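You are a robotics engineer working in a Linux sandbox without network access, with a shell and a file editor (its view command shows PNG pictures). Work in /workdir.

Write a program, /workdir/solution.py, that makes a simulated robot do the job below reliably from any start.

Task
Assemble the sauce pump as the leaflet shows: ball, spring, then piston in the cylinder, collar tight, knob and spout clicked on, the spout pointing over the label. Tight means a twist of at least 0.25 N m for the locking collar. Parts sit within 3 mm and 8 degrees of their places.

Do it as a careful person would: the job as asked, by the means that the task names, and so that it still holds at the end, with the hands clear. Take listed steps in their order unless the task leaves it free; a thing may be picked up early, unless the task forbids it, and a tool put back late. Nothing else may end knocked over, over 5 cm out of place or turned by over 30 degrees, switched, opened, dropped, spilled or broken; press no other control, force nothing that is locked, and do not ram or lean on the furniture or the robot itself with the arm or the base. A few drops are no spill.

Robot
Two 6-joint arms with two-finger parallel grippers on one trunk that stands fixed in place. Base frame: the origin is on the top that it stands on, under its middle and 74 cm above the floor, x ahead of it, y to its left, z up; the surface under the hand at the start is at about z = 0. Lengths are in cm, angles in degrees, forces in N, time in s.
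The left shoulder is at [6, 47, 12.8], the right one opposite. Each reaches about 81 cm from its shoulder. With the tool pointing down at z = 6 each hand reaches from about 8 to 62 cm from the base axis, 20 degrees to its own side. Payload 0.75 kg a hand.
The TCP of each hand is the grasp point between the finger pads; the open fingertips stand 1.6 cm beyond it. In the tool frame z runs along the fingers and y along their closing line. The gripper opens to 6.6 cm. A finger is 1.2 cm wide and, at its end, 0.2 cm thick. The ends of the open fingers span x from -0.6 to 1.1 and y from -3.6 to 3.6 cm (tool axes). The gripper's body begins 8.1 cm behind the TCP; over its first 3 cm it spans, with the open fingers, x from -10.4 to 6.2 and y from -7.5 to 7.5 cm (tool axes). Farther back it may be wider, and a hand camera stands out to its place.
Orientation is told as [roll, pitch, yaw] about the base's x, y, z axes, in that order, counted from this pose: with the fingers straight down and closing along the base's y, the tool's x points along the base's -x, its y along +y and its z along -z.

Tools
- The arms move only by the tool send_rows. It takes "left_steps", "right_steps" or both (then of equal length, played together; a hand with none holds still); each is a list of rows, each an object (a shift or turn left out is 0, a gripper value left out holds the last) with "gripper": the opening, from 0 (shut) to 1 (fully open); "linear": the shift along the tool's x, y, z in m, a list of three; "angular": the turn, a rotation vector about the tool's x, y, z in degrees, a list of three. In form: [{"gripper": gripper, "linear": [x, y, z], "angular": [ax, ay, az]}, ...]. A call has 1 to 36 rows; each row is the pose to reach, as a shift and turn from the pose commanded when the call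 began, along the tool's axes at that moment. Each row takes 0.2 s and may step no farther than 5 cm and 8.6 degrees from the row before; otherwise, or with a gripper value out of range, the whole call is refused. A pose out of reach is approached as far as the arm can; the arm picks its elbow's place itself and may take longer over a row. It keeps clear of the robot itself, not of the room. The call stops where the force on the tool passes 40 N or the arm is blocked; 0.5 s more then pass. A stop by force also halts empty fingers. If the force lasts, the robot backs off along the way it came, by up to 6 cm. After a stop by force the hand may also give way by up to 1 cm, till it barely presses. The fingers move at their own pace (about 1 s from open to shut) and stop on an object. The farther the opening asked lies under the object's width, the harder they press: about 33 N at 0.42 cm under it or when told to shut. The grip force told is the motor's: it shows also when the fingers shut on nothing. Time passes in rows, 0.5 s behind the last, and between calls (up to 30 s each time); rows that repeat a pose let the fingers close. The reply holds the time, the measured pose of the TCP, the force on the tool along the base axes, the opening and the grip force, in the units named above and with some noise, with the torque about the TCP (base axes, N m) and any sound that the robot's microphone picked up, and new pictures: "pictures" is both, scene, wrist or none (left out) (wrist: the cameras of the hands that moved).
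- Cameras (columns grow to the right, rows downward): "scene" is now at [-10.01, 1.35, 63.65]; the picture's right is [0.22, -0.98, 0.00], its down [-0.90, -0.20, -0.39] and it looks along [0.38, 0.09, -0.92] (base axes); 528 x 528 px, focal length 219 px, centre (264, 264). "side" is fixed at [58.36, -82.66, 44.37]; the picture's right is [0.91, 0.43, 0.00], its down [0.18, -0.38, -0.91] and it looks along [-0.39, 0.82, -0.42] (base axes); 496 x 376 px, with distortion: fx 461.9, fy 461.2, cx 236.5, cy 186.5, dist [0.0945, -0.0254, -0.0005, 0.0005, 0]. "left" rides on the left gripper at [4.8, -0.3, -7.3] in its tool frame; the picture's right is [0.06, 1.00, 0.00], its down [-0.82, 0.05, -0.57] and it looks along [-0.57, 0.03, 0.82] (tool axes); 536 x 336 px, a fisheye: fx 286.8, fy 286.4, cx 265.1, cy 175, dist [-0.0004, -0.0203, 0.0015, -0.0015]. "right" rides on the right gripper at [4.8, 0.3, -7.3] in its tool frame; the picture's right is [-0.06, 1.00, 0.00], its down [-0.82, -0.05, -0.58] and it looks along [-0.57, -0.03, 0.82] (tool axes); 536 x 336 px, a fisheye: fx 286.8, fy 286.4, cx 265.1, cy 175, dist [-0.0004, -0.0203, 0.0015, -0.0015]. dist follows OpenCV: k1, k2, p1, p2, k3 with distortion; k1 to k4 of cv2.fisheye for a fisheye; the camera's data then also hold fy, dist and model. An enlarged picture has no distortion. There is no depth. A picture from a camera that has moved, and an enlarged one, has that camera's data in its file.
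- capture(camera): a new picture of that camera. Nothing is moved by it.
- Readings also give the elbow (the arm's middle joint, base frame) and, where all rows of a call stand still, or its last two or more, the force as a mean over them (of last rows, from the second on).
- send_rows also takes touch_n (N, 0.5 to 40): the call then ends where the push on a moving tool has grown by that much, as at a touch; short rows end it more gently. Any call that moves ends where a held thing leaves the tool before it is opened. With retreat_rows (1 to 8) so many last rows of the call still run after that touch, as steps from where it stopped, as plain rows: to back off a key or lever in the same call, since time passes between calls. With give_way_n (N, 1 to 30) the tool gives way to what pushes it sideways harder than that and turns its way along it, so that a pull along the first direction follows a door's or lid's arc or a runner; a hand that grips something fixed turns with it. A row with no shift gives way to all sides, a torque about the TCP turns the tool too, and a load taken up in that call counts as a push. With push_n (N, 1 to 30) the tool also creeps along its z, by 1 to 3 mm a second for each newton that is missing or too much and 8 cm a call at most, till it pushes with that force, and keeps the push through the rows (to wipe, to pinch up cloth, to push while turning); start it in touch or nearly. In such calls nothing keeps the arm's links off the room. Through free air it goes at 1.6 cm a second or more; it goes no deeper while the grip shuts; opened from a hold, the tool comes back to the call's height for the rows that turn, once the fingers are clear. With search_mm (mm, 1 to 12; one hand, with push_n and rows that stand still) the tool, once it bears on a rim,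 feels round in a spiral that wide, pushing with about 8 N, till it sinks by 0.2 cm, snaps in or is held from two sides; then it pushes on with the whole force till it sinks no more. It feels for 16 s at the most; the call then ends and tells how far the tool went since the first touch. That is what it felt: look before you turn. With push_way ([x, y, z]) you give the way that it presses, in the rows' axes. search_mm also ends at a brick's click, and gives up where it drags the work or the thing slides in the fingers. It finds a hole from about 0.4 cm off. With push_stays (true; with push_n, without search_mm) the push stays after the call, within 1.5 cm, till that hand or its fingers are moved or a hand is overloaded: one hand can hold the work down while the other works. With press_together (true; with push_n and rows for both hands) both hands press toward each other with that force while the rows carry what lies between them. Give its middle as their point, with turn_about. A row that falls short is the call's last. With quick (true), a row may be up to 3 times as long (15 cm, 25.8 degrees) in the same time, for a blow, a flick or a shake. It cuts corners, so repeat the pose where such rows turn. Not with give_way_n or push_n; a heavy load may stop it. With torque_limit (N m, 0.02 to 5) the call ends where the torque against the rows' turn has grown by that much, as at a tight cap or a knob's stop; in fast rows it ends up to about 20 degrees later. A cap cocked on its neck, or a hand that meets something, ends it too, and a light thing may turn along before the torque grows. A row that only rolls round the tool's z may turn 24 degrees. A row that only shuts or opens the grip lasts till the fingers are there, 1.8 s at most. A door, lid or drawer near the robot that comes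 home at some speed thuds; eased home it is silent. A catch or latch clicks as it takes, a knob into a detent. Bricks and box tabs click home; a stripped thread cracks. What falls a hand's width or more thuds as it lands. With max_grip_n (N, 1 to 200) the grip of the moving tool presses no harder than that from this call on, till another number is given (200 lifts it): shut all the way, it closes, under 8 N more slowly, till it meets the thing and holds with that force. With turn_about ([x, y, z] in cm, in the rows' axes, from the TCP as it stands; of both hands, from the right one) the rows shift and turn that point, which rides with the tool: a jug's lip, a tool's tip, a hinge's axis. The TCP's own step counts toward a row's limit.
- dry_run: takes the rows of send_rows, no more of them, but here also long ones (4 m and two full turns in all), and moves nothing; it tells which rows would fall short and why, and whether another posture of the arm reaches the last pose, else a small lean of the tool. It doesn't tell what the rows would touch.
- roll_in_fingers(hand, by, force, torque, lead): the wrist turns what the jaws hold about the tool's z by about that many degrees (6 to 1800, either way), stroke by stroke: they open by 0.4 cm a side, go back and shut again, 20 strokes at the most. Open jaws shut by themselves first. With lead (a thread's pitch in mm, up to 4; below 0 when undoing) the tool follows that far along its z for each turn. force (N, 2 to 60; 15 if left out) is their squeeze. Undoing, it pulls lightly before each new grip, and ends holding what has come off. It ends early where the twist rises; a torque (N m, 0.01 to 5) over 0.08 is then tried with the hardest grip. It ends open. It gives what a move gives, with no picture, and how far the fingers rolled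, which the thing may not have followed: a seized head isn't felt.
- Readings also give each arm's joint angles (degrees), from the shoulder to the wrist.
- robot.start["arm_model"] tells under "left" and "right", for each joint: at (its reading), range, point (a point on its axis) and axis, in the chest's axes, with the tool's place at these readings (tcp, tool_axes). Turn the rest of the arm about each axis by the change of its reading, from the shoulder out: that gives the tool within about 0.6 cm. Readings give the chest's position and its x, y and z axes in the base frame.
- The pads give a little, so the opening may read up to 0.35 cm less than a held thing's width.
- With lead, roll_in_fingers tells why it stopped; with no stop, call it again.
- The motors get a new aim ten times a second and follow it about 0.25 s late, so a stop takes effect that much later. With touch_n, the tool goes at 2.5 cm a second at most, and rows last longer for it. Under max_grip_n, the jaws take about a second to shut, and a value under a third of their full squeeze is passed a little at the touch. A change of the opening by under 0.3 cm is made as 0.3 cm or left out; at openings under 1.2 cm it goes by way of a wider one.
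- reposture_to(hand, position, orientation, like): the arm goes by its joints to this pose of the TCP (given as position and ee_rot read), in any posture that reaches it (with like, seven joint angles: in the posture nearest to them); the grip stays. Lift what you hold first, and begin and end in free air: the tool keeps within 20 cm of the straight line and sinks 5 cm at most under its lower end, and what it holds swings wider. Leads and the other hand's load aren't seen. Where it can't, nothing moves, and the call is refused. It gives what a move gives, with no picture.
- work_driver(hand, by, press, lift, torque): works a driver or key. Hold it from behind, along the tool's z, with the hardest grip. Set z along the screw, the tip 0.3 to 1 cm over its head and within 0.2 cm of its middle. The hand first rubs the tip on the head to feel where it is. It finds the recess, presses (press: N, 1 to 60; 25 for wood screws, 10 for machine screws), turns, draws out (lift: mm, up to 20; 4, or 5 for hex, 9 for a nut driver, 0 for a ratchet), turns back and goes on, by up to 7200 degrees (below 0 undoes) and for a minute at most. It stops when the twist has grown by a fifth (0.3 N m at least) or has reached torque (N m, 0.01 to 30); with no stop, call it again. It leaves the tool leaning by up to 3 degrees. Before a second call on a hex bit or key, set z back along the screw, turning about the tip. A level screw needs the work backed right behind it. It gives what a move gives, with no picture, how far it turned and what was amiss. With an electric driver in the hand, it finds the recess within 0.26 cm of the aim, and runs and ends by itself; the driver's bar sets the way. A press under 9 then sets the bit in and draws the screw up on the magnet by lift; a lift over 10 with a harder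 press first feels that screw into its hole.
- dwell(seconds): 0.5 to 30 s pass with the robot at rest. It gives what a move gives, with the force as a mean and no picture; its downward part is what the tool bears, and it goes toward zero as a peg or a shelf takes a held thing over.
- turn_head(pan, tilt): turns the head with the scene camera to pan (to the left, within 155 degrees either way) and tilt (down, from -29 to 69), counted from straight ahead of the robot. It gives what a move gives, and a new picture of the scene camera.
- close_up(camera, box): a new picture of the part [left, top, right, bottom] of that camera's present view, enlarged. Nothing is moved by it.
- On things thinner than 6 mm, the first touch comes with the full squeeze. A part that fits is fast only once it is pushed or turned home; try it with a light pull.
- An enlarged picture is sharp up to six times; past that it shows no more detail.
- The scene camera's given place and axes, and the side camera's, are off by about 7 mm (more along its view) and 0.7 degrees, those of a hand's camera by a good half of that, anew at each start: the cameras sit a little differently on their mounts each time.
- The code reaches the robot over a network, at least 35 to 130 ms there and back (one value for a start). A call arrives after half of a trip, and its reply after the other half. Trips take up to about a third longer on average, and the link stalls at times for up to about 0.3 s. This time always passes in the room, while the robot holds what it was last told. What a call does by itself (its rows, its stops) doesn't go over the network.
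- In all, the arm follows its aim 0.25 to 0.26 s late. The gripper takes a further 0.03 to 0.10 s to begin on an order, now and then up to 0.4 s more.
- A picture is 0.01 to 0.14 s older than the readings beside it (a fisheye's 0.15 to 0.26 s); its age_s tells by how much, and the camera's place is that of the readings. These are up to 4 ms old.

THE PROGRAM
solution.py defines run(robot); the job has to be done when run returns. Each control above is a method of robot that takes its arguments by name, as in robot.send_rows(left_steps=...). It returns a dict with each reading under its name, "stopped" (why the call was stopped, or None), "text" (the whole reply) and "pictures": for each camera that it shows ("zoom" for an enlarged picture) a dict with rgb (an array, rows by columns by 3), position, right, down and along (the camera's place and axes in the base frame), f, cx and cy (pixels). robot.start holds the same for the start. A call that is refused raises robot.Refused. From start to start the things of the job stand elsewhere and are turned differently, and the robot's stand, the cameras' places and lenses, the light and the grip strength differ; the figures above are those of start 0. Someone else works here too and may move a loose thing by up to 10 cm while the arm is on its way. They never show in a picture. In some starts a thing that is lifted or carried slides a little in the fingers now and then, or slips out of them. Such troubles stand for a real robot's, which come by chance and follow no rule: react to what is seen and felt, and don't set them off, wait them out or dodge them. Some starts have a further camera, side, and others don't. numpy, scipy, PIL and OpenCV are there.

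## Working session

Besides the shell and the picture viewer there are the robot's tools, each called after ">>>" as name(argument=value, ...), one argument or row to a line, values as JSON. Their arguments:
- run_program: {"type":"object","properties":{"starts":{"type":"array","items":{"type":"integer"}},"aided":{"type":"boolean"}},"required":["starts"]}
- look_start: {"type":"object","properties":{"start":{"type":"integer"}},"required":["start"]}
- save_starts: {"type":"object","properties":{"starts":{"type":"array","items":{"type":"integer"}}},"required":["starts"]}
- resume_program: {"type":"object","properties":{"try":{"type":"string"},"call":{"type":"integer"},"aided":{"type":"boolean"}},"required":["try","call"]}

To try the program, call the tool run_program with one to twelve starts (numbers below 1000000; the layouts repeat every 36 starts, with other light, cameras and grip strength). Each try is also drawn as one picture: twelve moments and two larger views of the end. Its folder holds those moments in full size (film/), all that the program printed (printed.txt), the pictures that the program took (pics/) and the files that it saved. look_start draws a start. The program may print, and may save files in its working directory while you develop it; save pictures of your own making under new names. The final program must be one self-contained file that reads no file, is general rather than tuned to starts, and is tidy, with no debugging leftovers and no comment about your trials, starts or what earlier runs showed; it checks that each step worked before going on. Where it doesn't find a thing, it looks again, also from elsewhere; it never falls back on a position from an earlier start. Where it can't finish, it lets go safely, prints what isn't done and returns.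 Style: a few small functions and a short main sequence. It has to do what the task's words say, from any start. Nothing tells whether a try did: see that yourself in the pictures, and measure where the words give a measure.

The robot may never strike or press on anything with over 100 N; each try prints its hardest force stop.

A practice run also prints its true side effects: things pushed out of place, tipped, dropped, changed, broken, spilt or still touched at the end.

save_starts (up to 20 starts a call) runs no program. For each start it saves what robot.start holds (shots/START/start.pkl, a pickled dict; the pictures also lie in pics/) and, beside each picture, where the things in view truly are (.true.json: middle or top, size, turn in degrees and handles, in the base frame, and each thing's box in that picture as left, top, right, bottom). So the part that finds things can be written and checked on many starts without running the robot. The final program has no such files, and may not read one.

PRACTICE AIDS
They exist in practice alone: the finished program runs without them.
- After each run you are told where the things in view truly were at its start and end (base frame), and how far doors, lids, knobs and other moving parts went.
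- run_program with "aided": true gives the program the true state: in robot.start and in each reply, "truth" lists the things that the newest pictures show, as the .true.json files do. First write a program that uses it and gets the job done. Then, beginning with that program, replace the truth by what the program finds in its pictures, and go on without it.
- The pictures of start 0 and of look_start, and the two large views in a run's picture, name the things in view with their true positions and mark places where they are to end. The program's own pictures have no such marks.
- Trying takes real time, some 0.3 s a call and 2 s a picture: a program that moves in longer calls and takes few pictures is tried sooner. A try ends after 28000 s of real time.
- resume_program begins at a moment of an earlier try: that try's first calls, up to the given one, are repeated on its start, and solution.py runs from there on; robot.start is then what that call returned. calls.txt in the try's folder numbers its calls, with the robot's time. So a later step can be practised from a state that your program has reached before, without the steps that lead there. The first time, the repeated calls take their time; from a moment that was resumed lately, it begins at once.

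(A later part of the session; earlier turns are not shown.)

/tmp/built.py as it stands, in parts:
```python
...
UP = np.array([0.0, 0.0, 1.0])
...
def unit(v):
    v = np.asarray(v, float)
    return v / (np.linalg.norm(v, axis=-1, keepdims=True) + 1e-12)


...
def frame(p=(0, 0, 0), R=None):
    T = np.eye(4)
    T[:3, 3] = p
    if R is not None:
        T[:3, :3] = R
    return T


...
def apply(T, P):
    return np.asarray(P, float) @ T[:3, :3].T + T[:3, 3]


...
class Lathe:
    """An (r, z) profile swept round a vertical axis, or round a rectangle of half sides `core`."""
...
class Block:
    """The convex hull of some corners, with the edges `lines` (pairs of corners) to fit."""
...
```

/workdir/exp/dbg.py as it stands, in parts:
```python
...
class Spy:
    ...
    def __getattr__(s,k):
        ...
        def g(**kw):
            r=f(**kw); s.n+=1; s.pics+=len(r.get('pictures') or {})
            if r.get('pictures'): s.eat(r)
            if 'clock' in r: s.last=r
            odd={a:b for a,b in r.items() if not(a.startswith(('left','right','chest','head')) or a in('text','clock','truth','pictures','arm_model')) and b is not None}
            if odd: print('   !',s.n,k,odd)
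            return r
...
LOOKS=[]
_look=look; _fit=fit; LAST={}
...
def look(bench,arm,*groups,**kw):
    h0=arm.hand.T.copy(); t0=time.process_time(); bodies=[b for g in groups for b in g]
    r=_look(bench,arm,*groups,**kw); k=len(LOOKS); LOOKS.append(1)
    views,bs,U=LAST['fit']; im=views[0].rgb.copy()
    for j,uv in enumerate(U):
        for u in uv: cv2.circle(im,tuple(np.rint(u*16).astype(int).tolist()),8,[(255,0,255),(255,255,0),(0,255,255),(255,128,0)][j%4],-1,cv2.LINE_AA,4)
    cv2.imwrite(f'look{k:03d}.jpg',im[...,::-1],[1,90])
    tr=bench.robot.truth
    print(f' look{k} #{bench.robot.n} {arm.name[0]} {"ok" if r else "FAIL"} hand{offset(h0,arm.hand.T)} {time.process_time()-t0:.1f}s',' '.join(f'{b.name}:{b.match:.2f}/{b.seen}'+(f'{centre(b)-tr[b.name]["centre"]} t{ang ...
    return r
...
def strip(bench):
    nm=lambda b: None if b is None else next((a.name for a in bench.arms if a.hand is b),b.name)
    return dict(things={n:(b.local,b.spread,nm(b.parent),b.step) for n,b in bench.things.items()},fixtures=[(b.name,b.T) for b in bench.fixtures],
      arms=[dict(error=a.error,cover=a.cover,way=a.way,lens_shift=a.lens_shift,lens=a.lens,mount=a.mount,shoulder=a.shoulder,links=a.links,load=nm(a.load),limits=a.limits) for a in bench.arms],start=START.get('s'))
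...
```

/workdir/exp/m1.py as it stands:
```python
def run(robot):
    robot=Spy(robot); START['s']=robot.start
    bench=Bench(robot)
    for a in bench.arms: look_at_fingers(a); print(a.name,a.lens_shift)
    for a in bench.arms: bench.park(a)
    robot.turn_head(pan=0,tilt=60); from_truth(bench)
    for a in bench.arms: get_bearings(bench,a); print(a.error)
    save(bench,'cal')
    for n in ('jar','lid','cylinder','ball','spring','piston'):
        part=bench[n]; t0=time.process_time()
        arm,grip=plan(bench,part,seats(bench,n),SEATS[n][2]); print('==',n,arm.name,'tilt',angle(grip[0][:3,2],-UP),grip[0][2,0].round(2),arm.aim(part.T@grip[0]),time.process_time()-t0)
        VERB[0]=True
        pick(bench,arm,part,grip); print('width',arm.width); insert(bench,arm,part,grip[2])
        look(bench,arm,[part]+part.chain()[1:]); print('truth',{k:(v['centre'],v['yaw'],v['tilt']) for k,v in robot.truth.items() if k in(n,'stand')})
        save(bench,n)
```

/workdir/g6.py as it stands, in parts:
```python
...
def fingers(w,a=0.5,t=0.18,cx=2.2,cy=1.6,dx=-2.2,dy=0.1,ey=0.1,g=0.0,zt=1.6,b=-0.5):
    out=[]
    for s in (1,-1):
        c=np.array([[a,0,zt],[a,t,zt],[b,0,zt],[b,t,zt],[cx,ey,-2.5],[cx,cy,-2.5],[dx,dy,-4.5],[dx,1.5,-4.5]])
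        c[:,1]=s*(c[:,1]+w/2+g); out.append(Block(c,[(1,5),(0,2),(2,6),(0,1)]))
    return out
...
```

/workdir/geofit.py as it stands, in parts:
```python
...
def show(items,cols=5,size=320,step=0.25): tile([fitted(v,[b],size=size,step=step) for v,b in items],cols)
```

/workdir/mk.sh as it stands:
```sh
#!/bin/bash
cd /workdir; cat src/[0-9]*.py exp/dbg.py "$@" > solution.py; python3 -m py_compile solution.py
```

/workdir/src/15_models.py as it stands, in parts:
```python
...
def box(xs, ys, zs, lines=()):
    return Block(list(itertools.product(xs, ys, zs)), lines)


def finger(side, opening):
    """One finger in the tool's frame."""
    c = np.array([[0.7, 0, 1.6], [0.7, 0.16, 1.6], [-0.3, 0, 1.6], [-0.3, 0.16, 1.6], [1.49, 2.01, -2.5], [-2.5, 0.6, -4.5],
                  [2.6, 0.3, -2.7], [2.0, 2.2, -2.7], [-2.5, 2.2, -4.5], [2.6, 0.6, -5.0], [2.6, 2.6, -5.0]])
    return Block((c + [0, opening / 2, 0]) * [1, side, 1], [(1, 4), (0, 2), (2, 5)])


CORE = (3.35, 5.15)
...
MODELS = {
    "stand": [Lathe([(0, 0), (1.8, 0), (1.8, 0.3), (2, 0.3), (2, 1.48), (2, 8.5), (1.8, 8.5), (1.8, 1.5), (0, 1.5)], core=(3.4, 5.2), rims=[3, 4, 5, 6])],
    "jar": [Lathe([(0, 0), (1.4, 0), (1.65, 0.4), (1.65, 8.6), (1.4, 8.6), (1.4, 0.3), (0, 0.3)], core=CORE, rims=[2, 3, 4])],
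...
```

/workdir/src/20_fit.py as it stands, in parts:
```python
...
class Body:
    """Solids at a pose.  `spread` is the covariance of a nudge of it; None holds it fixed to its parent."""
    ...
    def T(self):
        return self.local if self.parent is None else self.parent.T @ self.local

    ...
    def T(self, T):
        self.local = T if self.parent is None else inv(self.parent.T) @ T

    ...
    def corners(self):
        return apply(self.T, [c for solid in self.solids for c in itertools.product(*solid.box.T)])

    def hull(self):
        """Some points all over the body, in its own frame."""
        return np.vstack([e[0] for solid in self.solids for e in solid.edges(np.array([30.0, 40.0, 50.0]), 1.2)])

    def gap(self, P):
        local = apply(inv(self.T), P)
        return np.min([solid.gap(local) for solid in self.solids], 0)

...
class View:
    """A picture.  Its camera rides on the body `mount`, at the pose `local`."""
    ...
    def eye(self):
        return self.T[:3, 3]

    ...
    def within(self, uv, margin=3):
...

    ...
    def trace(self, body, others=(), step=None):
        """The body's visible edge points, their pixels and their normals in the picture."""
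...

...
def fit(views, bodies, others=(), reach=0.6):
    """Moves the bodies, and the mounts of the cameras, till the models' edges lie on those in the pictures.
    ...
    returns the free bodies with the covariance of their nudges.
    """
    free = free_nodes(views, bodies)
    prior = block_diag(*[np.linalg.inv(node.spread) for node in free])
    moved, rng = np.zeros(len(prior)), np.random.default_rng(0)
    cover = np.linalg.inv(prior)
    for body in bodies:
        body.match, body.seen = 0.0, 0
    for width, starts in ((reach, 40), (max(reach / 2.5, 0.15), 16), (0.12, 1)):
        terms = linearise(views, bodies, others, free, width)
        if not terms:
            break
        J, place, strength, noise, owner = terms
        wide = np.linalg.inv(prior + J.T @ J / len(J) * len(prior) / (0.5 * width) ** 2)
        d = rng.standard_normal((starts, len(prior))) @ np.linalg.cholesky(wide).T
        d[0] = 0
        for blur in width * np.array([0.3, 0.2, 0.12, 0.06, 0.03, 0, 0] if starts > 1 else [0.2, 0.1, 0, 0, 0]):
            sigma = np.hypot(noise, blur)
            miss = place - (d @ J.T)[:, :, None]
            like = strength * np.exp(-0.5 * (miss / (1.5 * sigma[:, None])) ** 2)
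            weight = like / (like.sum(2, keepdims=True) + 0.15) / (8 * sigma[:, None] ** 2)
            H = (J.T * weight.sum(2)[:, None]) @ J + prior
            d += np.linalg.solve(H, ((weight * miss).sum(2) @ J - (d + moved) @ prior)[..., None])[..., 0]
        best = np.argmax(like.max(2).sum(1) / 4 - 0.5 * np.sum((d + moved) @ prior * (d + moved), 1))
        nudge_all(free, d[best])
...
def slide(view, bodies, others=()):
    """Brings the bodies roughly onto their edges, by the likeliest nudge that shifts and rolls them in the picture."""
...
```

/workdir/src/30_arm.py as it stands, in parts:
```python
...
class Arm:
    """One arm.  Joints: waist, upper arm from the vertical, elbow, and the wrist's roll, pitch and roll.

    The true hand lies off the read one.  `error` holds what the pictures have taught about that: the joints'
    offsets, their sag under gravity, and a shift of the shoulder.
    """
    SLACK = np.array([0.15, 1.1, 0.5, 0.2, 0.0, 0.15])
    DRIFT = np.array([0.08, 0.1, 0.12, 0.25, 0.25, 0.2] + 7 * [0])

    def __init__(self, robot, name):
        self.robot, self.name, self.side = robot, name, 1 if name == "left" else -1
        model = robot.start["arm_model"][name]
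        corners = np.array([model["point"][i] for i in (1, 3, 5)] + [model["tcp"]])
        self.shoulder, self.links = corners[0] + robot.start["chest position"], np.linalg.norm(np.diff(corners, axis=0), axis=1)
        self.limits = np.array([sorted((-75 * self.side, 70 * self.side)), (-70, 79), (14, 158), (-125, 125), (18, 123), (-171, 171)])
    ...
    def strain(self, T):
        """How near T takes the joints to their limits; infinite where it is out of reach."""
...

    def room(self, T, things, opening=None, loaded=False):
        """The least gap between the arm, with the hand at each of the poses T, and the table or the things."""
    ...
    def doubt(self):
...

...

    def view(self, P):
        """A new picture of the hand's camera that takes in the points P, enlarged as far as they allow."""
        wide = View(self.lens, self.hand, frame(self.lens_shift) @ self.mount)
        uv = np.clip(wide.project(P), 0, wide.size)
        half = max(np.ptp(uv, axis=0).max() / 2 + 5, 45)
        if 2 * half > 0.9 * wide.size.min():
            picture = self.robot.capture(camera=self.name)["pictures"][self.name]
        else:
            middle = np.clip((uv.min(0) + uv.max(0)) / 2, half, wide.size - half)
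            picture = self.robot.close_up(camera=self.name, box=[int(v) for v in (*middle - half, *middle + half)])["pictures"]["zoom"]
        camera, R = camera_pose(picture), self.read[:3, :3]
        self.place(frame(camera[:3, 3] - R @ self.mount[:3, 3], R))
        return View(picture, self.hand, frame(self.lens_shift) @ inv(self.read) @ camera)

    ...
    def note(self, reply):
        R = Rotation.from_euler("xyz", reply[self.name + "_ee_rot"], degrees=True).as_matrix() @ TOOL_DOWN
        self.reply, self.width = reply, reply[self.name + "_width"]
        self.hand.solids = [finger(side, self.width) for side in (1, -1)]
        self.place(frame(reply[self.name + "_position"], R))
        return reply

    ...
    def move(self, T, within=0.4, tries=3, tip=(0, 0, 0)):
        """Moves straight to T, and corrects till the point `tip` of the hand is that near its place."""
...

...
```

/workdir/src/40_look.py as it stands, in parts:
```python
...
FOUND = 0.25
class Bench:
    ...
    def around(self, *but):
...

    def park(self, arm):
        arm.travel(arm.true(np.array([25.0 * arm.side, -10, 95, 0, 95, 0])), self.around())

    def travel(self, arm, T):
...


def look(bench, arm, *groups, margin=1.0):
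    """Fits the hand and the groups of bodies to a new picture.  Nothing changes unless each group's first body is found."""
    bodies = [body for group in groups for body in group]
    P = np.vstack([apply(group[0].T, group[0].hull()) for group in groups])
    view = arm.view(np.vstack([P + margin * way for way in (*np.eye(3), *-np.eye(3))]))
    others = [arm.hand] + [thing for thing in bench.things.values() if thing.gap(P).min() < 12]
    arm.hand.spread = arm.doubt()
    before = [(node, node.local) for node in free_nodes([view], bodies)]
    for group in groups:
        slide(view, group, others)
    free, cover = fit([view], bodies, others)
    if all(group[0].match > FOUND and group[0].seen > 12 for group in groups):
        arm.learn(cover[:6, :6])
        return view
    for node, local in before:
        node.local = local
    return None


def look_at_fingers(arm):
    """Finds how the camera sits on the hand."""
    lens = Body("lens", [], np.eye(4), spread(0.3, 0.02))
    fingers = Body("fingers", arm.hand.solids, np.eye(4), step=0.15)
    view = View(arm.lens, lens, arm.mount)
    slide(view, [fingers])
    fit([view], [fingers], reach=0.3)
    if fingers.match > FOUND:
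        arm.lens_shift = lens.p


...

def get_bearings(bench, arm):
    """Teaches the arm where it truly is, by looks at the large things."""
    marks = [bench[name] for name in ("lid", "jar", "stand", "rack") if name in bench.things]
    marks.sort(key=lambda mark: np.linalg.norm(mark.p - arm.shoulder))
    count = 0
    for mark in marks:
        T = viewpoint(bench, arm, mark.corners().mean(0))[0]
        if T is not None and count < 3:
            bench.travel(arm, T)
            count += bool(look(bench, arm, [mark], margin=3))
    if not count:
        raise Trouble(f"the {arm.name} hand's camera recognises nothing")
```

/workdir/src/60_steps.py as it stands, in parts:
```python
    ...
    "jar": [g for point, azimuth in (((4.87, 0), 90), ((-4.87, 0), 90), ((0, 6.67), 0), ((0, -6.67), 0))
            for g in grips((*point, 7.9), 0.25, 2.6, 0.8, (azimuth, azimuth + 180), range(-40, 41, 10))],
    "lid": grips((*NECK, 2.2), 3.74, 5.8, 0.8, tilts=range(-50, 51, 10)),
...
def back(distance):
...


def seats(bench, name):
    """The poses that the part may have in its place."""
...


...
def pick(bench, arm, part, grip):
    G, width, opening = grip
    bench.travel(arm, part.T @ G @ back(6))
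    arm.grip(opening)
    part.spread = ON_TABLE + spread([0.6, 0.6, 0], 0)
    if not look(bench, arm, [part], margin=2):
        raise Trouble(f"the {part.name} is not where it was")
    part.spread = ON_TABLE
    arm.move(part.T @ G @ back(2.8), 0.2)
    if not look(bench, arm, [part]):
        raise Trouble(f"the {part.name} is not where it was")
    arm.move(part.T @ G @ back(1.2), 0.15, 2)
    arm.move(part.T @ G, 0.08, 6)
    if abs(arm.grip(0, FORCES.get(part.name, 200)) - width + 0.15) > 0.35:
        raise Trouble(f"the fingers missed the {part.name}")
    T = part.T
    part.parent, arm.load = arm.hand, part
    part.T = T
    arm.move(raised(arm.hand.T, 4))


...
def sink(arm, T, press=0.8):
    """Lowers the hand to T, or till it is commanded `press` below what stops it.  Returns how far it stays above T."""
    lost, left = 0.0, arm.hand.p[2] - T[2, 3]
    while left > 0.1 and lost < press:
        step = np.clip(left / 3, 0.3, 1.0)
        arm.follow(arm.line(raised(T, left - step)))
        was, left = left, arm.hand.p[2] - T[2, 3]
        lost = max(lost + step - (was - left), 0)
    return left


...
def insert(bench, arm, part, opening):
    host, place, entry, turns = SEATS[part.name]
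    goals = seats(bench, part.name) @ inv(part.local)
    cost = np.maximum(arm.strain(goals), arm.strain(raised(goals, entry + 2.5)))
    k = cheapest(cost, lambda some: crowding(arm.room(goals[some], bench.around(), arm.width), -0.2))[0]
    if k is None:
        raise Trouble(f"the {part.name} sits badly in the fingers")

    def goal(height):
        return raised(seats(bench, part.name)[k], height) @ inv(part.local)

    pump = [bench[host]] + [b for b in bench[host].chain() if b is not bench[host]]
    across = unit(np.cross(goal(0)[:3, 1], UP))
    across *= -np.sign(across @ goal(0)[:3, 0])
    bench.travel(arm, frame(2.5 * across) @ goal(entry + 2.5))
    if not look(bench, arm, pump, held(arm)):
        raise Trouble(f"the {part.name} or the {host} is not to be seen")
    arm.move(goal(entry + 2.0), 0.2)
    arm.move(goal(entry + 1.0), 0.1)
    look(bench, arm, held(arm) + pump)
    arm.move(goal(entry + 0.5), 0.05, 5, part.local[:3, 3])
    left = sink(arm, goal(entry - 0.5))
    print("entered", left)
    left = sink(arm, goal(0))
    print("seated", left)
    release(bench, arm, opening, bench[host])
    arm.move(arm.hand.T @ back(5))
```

```bash
cd /workdir; python3 - <<'E'
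s=open('src/15_models.py').read()
a=s.index('    "stand":'); b=s.index('    "lid":')
s=s[:a]+'''    "stand": [Lathe([(0, 0), (2.05, 0), (2.05, 8.5), (1.9, 8.5), (1.75, 8.33), (1.75, 1.5), (0, 1.5)], core=CORE, rims=[2, 3, 4])],
    "jar": [Lathe([(0, 0), (1.4, 0), (1.65, 0.43), (1.65, 8.6), (1.5, 8.6), (1.35, 8.45), (1.35, 0.3), (0, 0.3)], core=CORE, rims=[2, 3, 4, 5])],
'''+s[b:]
a=s.index('def finger('); b=s.index('CORE =')
s=s[:a]+'''def fingers(opening):
    """The fingers and their carriages, in the tool's frame."""
    c = np.array([[0.7, 0, 1.6], [0.7, 0.16, 1.6], [-0.3, 0, 1.6], [-0.3, 0.16, 1.6], [1.49, 2.01, -2.5], [-2.5, 0.6, -4.5],
                  [2.6, 0.3, -2.7], [2.0, 2.2, -2.7], [-2.5, 2.2, -4.5], [2.6, 0.6, -5.0], [2.6, 2.6, -5.0]]) + [0, opening / 2, 0]
    return [solid for side in (1, -1) for solid in (Block(c * [1, side, 1], [(1, 4), (0, 2), (2, 5)]),
                                                    box((-3, 2.2), side * (opening / 2 + np.array([0.4, 3.8])), (-8, -3.4)))]


'''+s[b:]
open('src/15_models.py','w').write(s)
s=open('src/30_arm.py').read()
s=s.replace("[finger(side, self.width) for side in (1, -1)]","fingers(self.width)").replace("0.15, 1.1, 0.5,","0.15, 1.3, 0.5,")
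s=s.replace('''    def view(self, P):
        """A new picture of the hand's camera that takes in the points P, enlarged as far as they allow."""
        wide = View(self.lens, self.hand, frame(self.lens_shift) @ self.mount)
''','''    def wide(self):
        """The camera's whole field, to foresee what a picture would show."""
        return View(self.lens, self.hand, frame(self.lens_shift) @ self.mount)

    def view(self, P):
        """A new picture of the hand's camera that takes in the points P, enlarged as far as they allow."""
        wide = self.wide()
''')
open('src/30_arm.py','w').write(s)
s=open('src/20_fit.py').read()
s=s.replace("for width, starts in ((reach, 40), (max(reach / 2.5, 0.15), 16), (0.12, 1)):","for width, starts, haze in ((reach, 48, 0.3), (0.3, 96, 0.13), (0.25, 96, 0.13), (0.12, 1, 0.15)):")
s=s.replace("for blur in width * np.array([0.3, 0.2, 0.12, 0.06, 0.03, 0, 0] if starts > 1 else [0.2, 0.1, 0, 0, 0]):","for blur in width * haze * np.array([1, 0.7, 0.45, 0.25, 0.1, 0, 0]):")
open('src/20_fit.py','w').write(s)
s=open('src/40_look.py').read()
s=s.replace('''    P = np.vstack([apply(group[0].T, group[0].hull()) for group in groups])
    view = arm.view(np.vstack([P + margin * way for way in (*np.eye(3), *-np.eye(3))]))
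    others = [arm.hand] + [thing for thing in bench.things.values() if thing.gap(P).min() < 12]
''','''    others, wide = bench.near(arm, bodies), arm.wide()
    P = np.vstack([wide.trace(group[0], others)[0] for group in groups])
    if not len(P):
        return None
    view = arm.view(np.vstack([P + margin * way for way in (*np.eye(3), *-np.eye(3))]))
''')
s=s.replace('''    def park(self, arm):''','''    def near(self, arm, bodies):
        """What may hide the bodies from the arm's camera."""
        P = np.vstack([body.corners() for body in bodies])
        return [arm.hand] + [thing for thing in self.things.values() if thing.gap(P).min() < 10]

    def park(self, arm):''')
s=s.replace('''    fingers = Body("fingers", arm.hand.solids, np.eye(4), step=0.15)
    view = View(arm.lens, lens, arm.mount)
    slide(view, [fingers])
    fit([view], [fingers], reach=0.3)
    if fingers.match > FOUND:''','''    hand = Body("hand", arm.hand.solids, np.eye(4), step=0.15)
    view = View(arm.lens, lens, arm.mount)
    slide(view, [hand])
    fit([view], [hand], reach=0.3)
    if hand.match > FOUND:''')
s=s.replace('''def get_bearings(''','''def lookout(bench, arm, T, host, mouth):
    """A pose near T from which the camera sees the host's mouth past the held part."""
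    shifts = np.array(list(itertools.product(*2 * [(-9, -6, -3.5, -2, 0, 2, 3.5, 6, 9)], (0, 3))), float)
    poses = np.array([frame(T[:3, :3] @ shift * [1, 1, 0] + shift[2] * UP) @ T for shift in shifts * [1, 1, 1]])
    fine = np.isfinite(arm.strain(poses)) & (arm.room(poses, bench.around(), loaded=True) > 1.2)
    here, others, wide, seen = arm.hand.T, bench.near(arm, [host]) + [arm.load], arm.wide(), np.zeros(len(poses))
    for k in np.flatnonzero(fine):
        arm.hand.T = poses[k]
        P, uv, _ = wide.trace(host, others, 2 * host.step)
        seen[k] = np.sum(np.exp(-np.linalg.norm(P - mouth, axis=1) / 2.5) * wide.within(uv, 15))
    arm.hand.T = here
    return poses[np.argmax(seen / (seen.max() + 1e-9) - 0.05 * np.linalg.norm(shifts, axis=1) + fine)]


def get_bearings(''')
s=s.replace("frame(T[:3, :3] @ shift * [1, 1, 0] + shift[2] * UP) @ T for shift in shifts * [1, 1, 1]","frame(shift) @ T for shift in shifts")
open('src/40_look.py','w').write(s)
s=open('src/60_steps.py').read()
s=s.replace('''    across = unit(np.cross(goal(0)[:3, 1], UP))
    across *= -np.sign(across @ goal(0)[:3, 0])
    bench.travel(arm, frame(2.5 * across) @ goal(entry + 2.5))
''','''    mouth = seats(bench, part.name)[k][:3, 3] + entry * UP
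    bench.travel(arm, lookout(bench, arm, goal(entry + 2.5), bench[host], mouth))
''')
s=s.replace('''    arm.move(part.T @ G @ back(1.2), 0.15, 2)
    arm.move(part.T @ G, 0.08, 6)
''','''    for distance in (1.6, 0.8):
        arm.move(part.T @ G @ back(distance), 0.1, 1)
    sink(arm, part.T @ G)
''')
s=s.replace("0.25, 2.6, 0.8,","0.3, 2.6, 0.8,").replace("4.87","4.85").replace("6.67","6.65")
s=s.replace("    while left > 0.1 and lost < press:\n        step = np.clip(left / 3, 0.3, 1.0)","    while left > 0.12 and lost < press:\n        step = np.clip(left / 2, 0.25, 1.0)")
open('src/60_steps.py','w').write(s)
s=open('exp/dbg.py').read()
s=s.replace("or a in('text','clock','truth','pictures','arm_model'))","or a in('text','clock','truth','pictures','arm_model','taken') or 'times;' in a)")
s=s.replace('''    r=_look(bench,arm,*groups,**kw); k=len(LOOKS); LOOKS.append(1)
''','''    pre=strip(bench); pre.pop('start'); pre['arms']=None; pre['hands']={a.name:(a.hand.T.copy(),a.width) for a in bench.arms}; LAST.clear(); hs=arm.doubt()
    r=_look(bench,arm,*groups,**kw); k=len(LOOKS); LOOKS.append(1)
    if not LAST: print(' look',k,'nothing in view'); return r
    v=LAST['fit'][0][0]; pic=dict(v.picture); pic['rgb']=cv2.imencode('.png',v.rgb)[1]
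    pickle.dump(dict(pre=pre,arm=arm.name,pic=pic,local=v.local,doubt=hs,groups=[[b.name for b in g] for g in groups],truth=dict(bench.robot.truth),ok=bool(r),kw=kw),open(f'look{k:03d}.pkl','wb'))
''')
open('exp/dbg.py','w').write(s)
E
sed -i 's/VERB\[0\]=True/VERB[0]=n in ("jar","lid","cylinder","piston")/' exp/m1.py; ./mk.sh exp/m1.py
```

```text
(no output)
```

>>> run_program(
  starts=[7],
  aided=true,
)

```text
start 7: the program crashed; ended at 99 s after 42 calls; force stops 0; side effects: none; picture: runs/015_start7/film.png
truly, at the start (base frame, cm): sauce pump stand middle [20.3, -3.0, 4.3], turned 60.0 degrees; sauce jar middle [43.8, 1.8, 4.3], turned -148.0 degrees; pump lid middle [26.3, 29.4, 1.6], turned -68.0 degrees; pump cylinder middle [14.6, -20.0, 5.4], turned 53.0 degrees; valve ball middle [28.5, -28.0, 2.8], turned -90.0 degrees; pump spring middle [38.3, -16.6, 2.4], turned -155.0 degrees; pump piston middle [41.8, -21.2, 3.9], turned 18.0 degrees; locking collar middle [24.3, 11.0, 1.4], turned -166.0 degrees; plunger knob middle [34.3, 17.0, 1.4], turned -161.0 degrees; pump spout middle [20.5, -31.6, 0.9], turned -20.0 degrees; leaflet middle [58.8, -31.1, 13.3], turned -89.0 degrees
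truly, at the end (base frame, cm): sauce pump stand middle [20.3, -3.0, 4.3], turned 60.0 degrees; sauce jar middle [43.8, 1.8, 4.3], turned -148.0 degrees; pump lid middle [26.3, 29.4, 1.6], turned -68.0 degrees; pump cylinder middle [14.6, -20.0, 5.4], turned 53.0 degrees; valve ball middle [28.5, -28.0, 2.8], turned -90.0 degrees; pump spring middle [38.3, -16.6, 2.4], turned -155.0 degrees; pump piston middle [41.8, -21.2, 3.9], turned 18.0 degrees; locking collar middle [24.3, 11.0, 1.4], turned -166.0 degrees; plunger knob middle [34.3, 17.0, 1.4], turned -161.0 degrees; pump spout middle [20.5, -31.6, 0.9], turned -20.0 degrees; leaflet middle [58.8, -31.1, 13.3], turned -89.0 degrees; tined rotor middle [31.0, 85.5, 6.1], turned -90.0 degrees
left [-0.17  0.12  0.32]
right [-0.08 -0.12  0.15]
 look0 #11 l ok hand[-0.11 -0.03 -0.13 -0.87 -0.84  1.53] 0.2s lid:0.85/260[ 0.03 -0.02  0.  ] t0/0
 look1 #15 l ok hand[-0.04 -0.01  0.06  0.4   0.28  0.07] 0.3s stand:0.32/529[-0.    0.04 -0.  ] t0/0
 look2 #17 l ok hand[-0.11 -0.4   0.02  0.06  0.12 -0.64] 0.3s jar:0.30/519[0.11 0.19 0.  ] t0/0
[-0.3  -0.51  0.22 -0.73 -0.62 -1.21 -0.01  0.09 -0.1   0.26  0.02  0.09 -0.26]
 look3 #26 r ok hand[-0.21 -0.07 -0.32  1.87 -0.23 -2.49] 0.2s rack:0.60/284
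 look4 #31 r ok hand[-0.31  0.37 -0.25  0.15 -0.46 -0.26] 0.3s stand:0.34/549[ 0.04 -0.12 -0.  ] t0/0
 look5 #34 r FAIL hand[-0.04 -0.03 -0.05 -0.   -0.   -0.01] 0.3s jar:0.24/494[0.11 0.19 0.  ] t0/0
 look6 #37 r ok hand[ 0.13  0.06 -0.3  -0.51  0.12 -0.13] 0.2s lid:0.74/284[-0.02 -0.16  0.  ] t0/0
[-0.7  -0.15  0.14  1.35 -1.42  1.93  0.28  0.05 -0.13  0.12 -0.55 -0.12  0.03]
== checkpoint cal call 37 pics 8 clock 88.3 cpu 3
== jar right tilt 20.000000000314866 -0.34 [48.35 51.77 45.76 -6.97 64.15 14.55] 0.0339019399999998
    #38 rows14 miss[ 0.11  0.25 -1.32 -0.74  0.64  0.11] z16.69 F[13.0, 23.6, 3.0] w6.6
    #39 rows14 miss[ 0.07 -0.11  0.19  0.63  0.27 -0.22] z22.37 F[14.5, 18.8, 5.2] w6.6
    #40 rows7 miss[-0.09 -0.11  1.12  0.39 -0.66  0.3 ] z15.49 F[-3.9, -3.7, -0.2] w6.6
 look7 #42 r FAIL hand[-0.03  0.    0.01 -0.    0.   -0.  ] 0.2s jar:0.22/369[0.11 0.19 0.  ] t0/0
Traceback (most recent call last):
  File "solution.py", line 1069, in run
    pick(bench,arm,part,grip); print('width',arm.width); insert(bench,arm,part,grip[2])
    ~~~~^^^^^^^^^^^^^^^^^^^^^
  File "solution.py", line 915, in pick
    raise Trouble(f"the {part.name} is not where it was")
<run_path>.Trouble: the jar is not where it was
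```

```bash
cd /workdir; ls; wc -l src/*.py exp/*.py; cat mk.sh; cat src/00_head.py src/10_shapes.py src/15_models.py
```

```text
__pycache__
alltruth.txt
dev.py
exp
g1.py
g10.py
g11.py
g2.py
g3.py
g4.py
g5.py
g6.py
g7.py
g8.py
g9.py
geo0.pkl
geofit.py
kinfit.pkl
lib0.py
mk.sh
mont.py
mounts.pkl
p1.py
p2.py
p3.py
pics
plotlay.py
runs
shots
solution.py
src
start0
tr.py
v.png
v0.png
v1.png
v2.png
   82 src/00_head.py
  139 src/10_shapes.py
   50 src/15_models.py
  227 src/20_fit.py
  219 src/30_arm.py
  121 src/40_look.py
  142 src/60_steps.py
   76 exp/dbg.py
   19 exp/e1.py
   36 exp/e2.py
   40 exp/e3.py
   27 exp/e4.py
   15 exp/e5.py
   22 exp/e6.py
   31 exp/kin.py
   32 exp/kin2.py
   15 exp/m1.py
   11 exp/m2.py
 1304 total
#!/bin/bash
cd /workdir; cat src/[0-9]*.py exp/dbg.py "$@" > solution.py; python3 -m py_compile solution.py
"""Assemble the sauce pump: jar, lid, cylinder, ball, spring, piston, collar, knob, spout.

Every part has an edge model that is fitted to the pictures of the head and hand cameras.  The fit tells
where the part is, where the hand truly is and how the part sits in the fingers.  Lengths are in cm.
"""
import itertools

import cv2
import numpy as np
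from scipy.linalg import block_diag
from scipy.spatial import ConvexHull, cKDTree
from scipy.spatial.transform import Rotation

# ---------------------------------------------------------------- frames

UP = np.array([0.0, 0.0, 1.0])
TOOL_DOWN = np.diag([-1.0, 1.0, -1.0])


def unit(v):
    v = np.asarray(v, float)
    return v / (np.linalg.norm(v, axis=-1, keepdims=True) + 1e-12)


def turn(x=0.0, y=0.0, z=0.0):
    """Rotation matrix of a rotation vector in degrees."""
    return Rotation.from_rotvec([x, y, z], degrees=True).as_matrix()


def turn_of(R):
    return Rotation.from_matrix(R).as_rotvec(degrees=True)


def about(axis, degrees):
    """Poses turned about one of the three axes, one for each angle."""
    a, (i, j) = np.radians(degrees), ((axis + 1) % 3, (axis + 2) % 3)
    T = np.tile(np.eye(4), (*np.shape(a), 1, 1))
    T[..., i, i], T[..., i, j], T[..., j, i], T[..., j, j] = np.cos(a), -np.sin(a), np.sin(a), np.cos(a)
    return T


def frame(p=(0, 0, 0), R=None):
    T = np.eye(4)
    T[:3, 3] = p
    if R is not None:
        T[:3, :3] = R
    return T


def inv(T):
    return frame(-T[:3, :3].T @ T[:3, 3], T[:3, :3].T)


def apply(T, P):
    return np.asarray(P, float) @ T[:3, :3].T + T[:3, 3]


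def nudged(T, d):
    """T shifted by d[:3] and turned about its own origin by d[3:] (base axes, degrees)."""
    return frame(T[:3, 3] + d[:3], turn(*d[3:]) @ T[:3, :3])


def offset(A, B):
    """The nudge that takes A to B."""
    return np.r_[B[:3, 3] - A[:3, 3], turn_of(B[:3, :3] @ A[:3, :3].T)]


def raised(T, dz):
    return frame(dz * UP) @ T


def yaw_of(T):
    return np.degrees(np.arctan2(T[1, 0], T[0, 0]))


def angle(a, b):
    return np.degrees(np.arccos(np.clip(unit(a) @ unit(b), -1, 1)))


def wrap(a, period=360):
    return (a + period / 2) % period - period / 2


# ---------------------------------------------------------------- shapes


class Lathe:
    """An (r, z) profile swept round a vertical axis, or round a rectangle of half sides `core`."""
    CELL = 0.02

    def __init__(self, profile, at=(0, 0), core=(0, 0), rims=None):
        self.profile, self.at, self.core = np.array(profile, float), np.r_[at, 0.0], np.r_[core, 0.0]
        self.rims = [i for i in (range(len(profile)) if rims is None else rims) if profile[i][0] > 0]
        self.low = self.profile.min(0) - 0.1
        cells = np.rint((self.profile - self.low) / self.CELL).astype(np.int32)
        grid = cv2.fillPoly(np.zeros(cells.max(0)[::-1] + 5, np.uint8), [cells], 1)
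        if self.profile[:, 0].min() == 0:
            grid[:, :5] = grid[:, 6:7]
        self.grid = cv2.erode(grid, np.ones((3, 3), np.uint8)).astype(bool)
        half = self.core + np.array([1, 1, 0]) * self.profile[:, 0].max()
        self.box = self.at + np.array([-half + self.profile[:, 1].min() * UP, half + self.profile[:, 1].max() * UP])

    def ring(self, r, z, count):
        """Points evenly spread round the shape at one profile point, with their outward directions."""
        a = np.radians(np.concatenate([np.linspace(q, q + 90, 31) for q in range(0, 360, 90)] + [[360]]))
        corner = np.repeat([[1, 1, 0], [-1, 1, 0], [-1, -1, 0], [1, -1, 0], [1, 1, 0]], 31, 0)[:len(a)]
        P = self.at + corner * self.core + np.c_[r * np.cos(a), r * np.sin(a), np.full(len(a), z)]
        run = np.r_[0, np.cumsum(np.linalg.norm(np.diff(P, axis=0), axis=1) + 1e-9)]
        s = (np.arange(count) + 0.5) * run[-1] / count
        a = np.interp(s, run, a)
        return np.column_stack([np.interp(s, run, c) for c in P.T]), np.c_[np.cos(a), np.sin(a), 0 * a]

    def edges(self, eye, step):
        """Points and directions of the rims, and of the walls' outlines as seen from `eye`."""
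        for r, z in self.profile[self.rims]:
            P, out = self.ring(r, z, max(12, int((2 * np.pi * r + 4 * self.core.sum()) / step)))
            yield P, np.cross(UP, out)
        for (r, z), (r2, z2) in zip(self.profile, self.profile[1:]):
            if z2 - z < 0.35 or min(r, r2) == 0:
                continue
            P, out = self.ring(r, z, 360)
            facing = np.sum((out * (z2 - z) - UP * (r2 - r)) * (eye - P), 1) > 0
            share = (np.arange(n := max(2, int((z2 - z) / step))) + 0.5)[:, None] / n
            for i in np.flatnonzero(facing != np.roll(facing, 1)):
                along = out[i] * (r2 - r) + UP * (z2 - z)
                yield P[i] + share * along, np.tile(unit(along), (n, 1))

    def radius(self, P):
        return np.linalg.norm(np.maximum(np.abs(P[:, :2] - self.at[:2]) - self.core[:2], 0), axis=1)

    def holds(self, P):
        i = np.clip(np.rint((np.c_[self.radius(P), P[:, 2]] - self.low) / self.CELL), 0, np.array(self.grid.shape[::-1]) - 1)
        return self.grid[i[:, 1].astype(int), i[:, 0].astype(int)]

    def gap(self, P):
        beside, beyond = self.radius(P) - self.profile[:, 0].max(), np.maximum(self.box[0, 2] - P[:, 2], P[:, 2] - self.box[1, 2])
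        return np.where((beside > 0) & (beyond > 0), np.hypot(beside, beyond), np.maximum(beside, beyond))


class Tube:
    """A round tube along a path."""

    def __init__(self, path, radius):
        path = np.array(path, float)
        self.run = np.r_[0, np.cumsum(np.linalg.norm(np.diff(path, axis=0), axis=1))]
        self.path, self.radius = path, radius
        self.box = np.array([path.min(0) - radius, path.max(0) + radius])
        self.tree = cKDTree(self.points(0.05))

    def points(self, step):
        return np.column_stack([np.interp(np.arange(step / 2, self.run[-1], step), self.run, c) for c in self.path.T])

    def edges(self, eye, step):
        P = self.points(step)
        along = unit(np.gradient(P, axis=0))
        side = np.cross(along, unit(eye - P))
        keep = np.linalg.norm(side, axis=1) > 0.4
        for sign in (1, -1):
            yield (P + sign * self.radius * unit(side))[keep], along[keep]

    def holds(self, P):
        return np.isfinite(self.tree.query(P, distance_upper_bound=0.9 * self.radius)[0])

    def gap(self, P):
        return self.tree.query(P, distance_upper_bound=6)[0] - self.radius


class Ball:
    """A ball that stands on the origin."""

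    def __init__(self, radius):
        self.radius, self.box = radius, radius * np.array([[-1, -1, 0], [1, 1, 2]])

    def edges(self, eye, step):
        way = eye - self.radius * UP
        lean, first = self.radius / np.linalg.norm(way), unit(np.cross(way, [1, 0.01, 0]))
        a = np.arange(0, 2 * np.pi, step / self.radius / 2)[:, None]
        out = np.cos(a) * first + np.sin(a) * np.cross(unit(way), first)
        yield self.radius * (UP + lean * unit(way) + np.sqrt(1 - lean ** 2) * out), np.cross(unit(way), out)

    def holds(self, P):
        return self.gap(P) < -0.04

    def gap(self, P):
        return np.linalg.norm(P - self.radius * UP, axis=1) - self.radius


class Block:
    """The convex hull of some corners, with the edges `lines` (pairs of corners) to fit."""

    def __init__(self, corners, lines=()):
        self.corners, self.lines = np.array(corners, float), lines
        self.planes = np.unique(ConvexHull(self.corners).equations.round(5), axis=0)
        self.box = np.array([self.corners.min(0), self.corners.max(0)])

    def edges(self, eye, step):
        for i, j in self.lines:
            along = self.corners[j] - self.corners[i]
            share = (np.arange(n := max(3, int(np.linalg.norm(along) / step))) + 0.5)[:, None] / n
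            yield self.corners[i] + share * along, np.tile(unit(along), (n, 1))

    def holds(self, P):
        return self.gap(P) < -0.02

    def gap(self, P):
        return (P @ self.planes[:, :3].T + self.planes[:, 3]).max(1)


def hides(solid, P, eye, step=0.08):
    """Which of the points P the solid hides from `eye` (all in the solid's frame)."""
    way = unit(eye - P) + 1e-9
    a, b = (solid.box[0] - P) / way, (solid.box[1] - P) / way
    near = np.maximum(np.minimum(a, b).max(1), 0.05)
    far = np.minimum(np.maximum(a, b).min(1), np.linalg.norm(eye - P, axis=1))
    counts = np.maximum(np.ceil((far - near) / step), 0).astype(int)
    ray = np.repeat(np.arange(len(P)), counts)
    depth = near[ray] + step * (np.arange(len(ray)) - np.repeat(np.cumsum(counts) - counts, counts))
    hidden = np.zeros(len(P), bool)
    hidden[ray[solid.holds(P[ray] + depth[:, None] * way[ray])]] = True
    return hidden


# ---------------------------------------------------------------- the parts (origin at the foot, label toward -y)


def bent(corners, cut):
    """A path through the corners, with each bend rounded off."""
    c, t = np.array(corners, float), np.linspace(0, 1, 9)[:, None]
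    bends = [b + cut * ((1 - t) ** 2 * unit(a - b) + t ** 2 * unit(d - b)) for a, b, d in zip(c, c[1:], c[2:])]
    return np.vstack([c[:1], *bends, c[-1:]])


def coil(radius, turns, heights):
    t = np.linspace(0, turns, 500)
    return np.c_[radius * np.cos(2 * np.pi * t), radius * np.sin(2 * np.pi * t), np.interp(t, [0, 1, turns - 1, turns], heights)]


def box(xs, ys, zs, lines=()):
    return Block(list(itertools.product(xs, ys, zs)), lines)


def fingers(opening):
    """The fingers and their carriages, in the tool's frame."""
    c = np.array([[0.7, 0, 1.6], [0.7, 0.16, 1.6], [-0.3, 0, 1.6], [-0.3, 0.16, 1.6], [1.49, 2.01, -2.5], [-2.5, 0.6, -4.5],
                  [2.6, 0.3, -2.7], [2.0, 2.2, -2.7], [-2.5, 2.2, -4.5], [2.6, 0.6, -5.0], [2.6, 2.6, -5.0]]) + [0, opening / 2, 0]
    return [solid for side in (1, -1) for solid in (Block(c * [1, side, 1], [(1, 4), (0, 2), (2, 5)]),
                                                    box((-3, 2.2), side * (opening / 2 + np.array([0.4, 3.8])), (-8, -3.4)))]


CORE = (3.35, 5.15)
NECK, PORT = (0, 1.8), (0, -3.6)
MODELS = {
    "stand": [Lathe([(0, 0), (2.05, 0), (2.05, 8.5), (1.9, 8.5), (1.75, 8.33), (1.75, 1.5), (0, 1.5)], core=CORE, rims=[2, 3, 4])],
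    "jar": [Lathe([(0, 0), (1.4, 0), (1.65, 0.43), (1.65, 8.6), (1.5, 8.6), (1.35, 8.45), (1.35, 0.3), (0, 0.3)], core=CORE, rims=[2, 3, 4, 5])],
    "lid": [Lathe([(0, 0), (1.1, 0), (1.3, 0.6), (1.85, 0.6), (1.85, 0.88), (0, 0.88)], core=CORE, rims=[4]),
            Lathe([(1.56, 0.88), (1.87, 0.88), (1.87, 3.0), (1.8, 3.1), (1.66, 3.1), (1.56, 3.0)], at=NECK, rims=[1, 5]),
            Lathe([(0.59, 0.88), (0.99, 0.88), (0.99, 1.9), (0.69, 1.9), (0.59, 1.8)], at=PORT, rims=[1, 4])],
    "cylinder": [Lathe([(0, 0), (1.25, 0), (1.42, 0.15), (1.42, 9.62), (1.8, 9.62), (1.8, 10.8), (1.26, 10.8), (1.11, 10.64), (1.11, 1), (0, 1)],
                       rims=[2, 4, 5, 6, 7])],
    "piston": [Lathe([(0, 0), (0.9, 0), (1.05, 0.2), (1.05, 0.78), (1.05, 1.06), (1.05, 1.75), (0.49, 1.82), (0.49, 7.64), (0.38, 7.8), (0, 7.8)],
                     rims=[2, 3, 4, 5, 7, 8])],
    "spring": [Tube(coil(0.9, 9, [0.15, 0.39, 4.5, 4.72]), 0.07)],
    "collar": [Lathe([(2.0, 0), (2.5, 0), (2.5, 2.58), (2.31, 2.8), (0.56, 2.8), (0.56, 2.4), (2.0, 2.4)], rims=[1, 2, 3, 4])],
    "knob": [Lathe([(0, 0), (1.0, 0), (1.0, 1.3), (2.0, 1.3), (2.0, 2.3), (1.6, 2.7), (0, 2.7)], rims=[1, 3, 4, 5])],
    "ball": [Ball(0.8)],
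    "spout": [Lathe([(0, 0), (0.42, 0), (0.54, 0.14), (0.54, 1.25), (0.95, 1.25), (0.95, 2.85), (0, 2.85)], rims=[2, 4, 5]),
              Tube(bent([(0, 0, 2.85), (0, 0, 6), (0, -5.88, 6), (0, -6.28, 4.1)], 1.36), 0.52)],
    "rack": [box((15.7, 17.7), (-5, -2.5), (0, 7.5)), box((-9.9, 18.9), (-2.5, 2.5), (0, 2.2), [(1, 3), (3, 7), (7, 5), (5, 1), (0, 2), (2, 6), (6, 4), (4, 0)])]
    + [Lathe([(r, 2.2), (r + 0.02, 2.2), (r + 0.02, 2.18)], at=(x, 0), rims=[0]) for x, r in ((-5.5, 1.46), (5.6, 1.09), (11.05, 1.11), (16.6, 0.6))],
}
```

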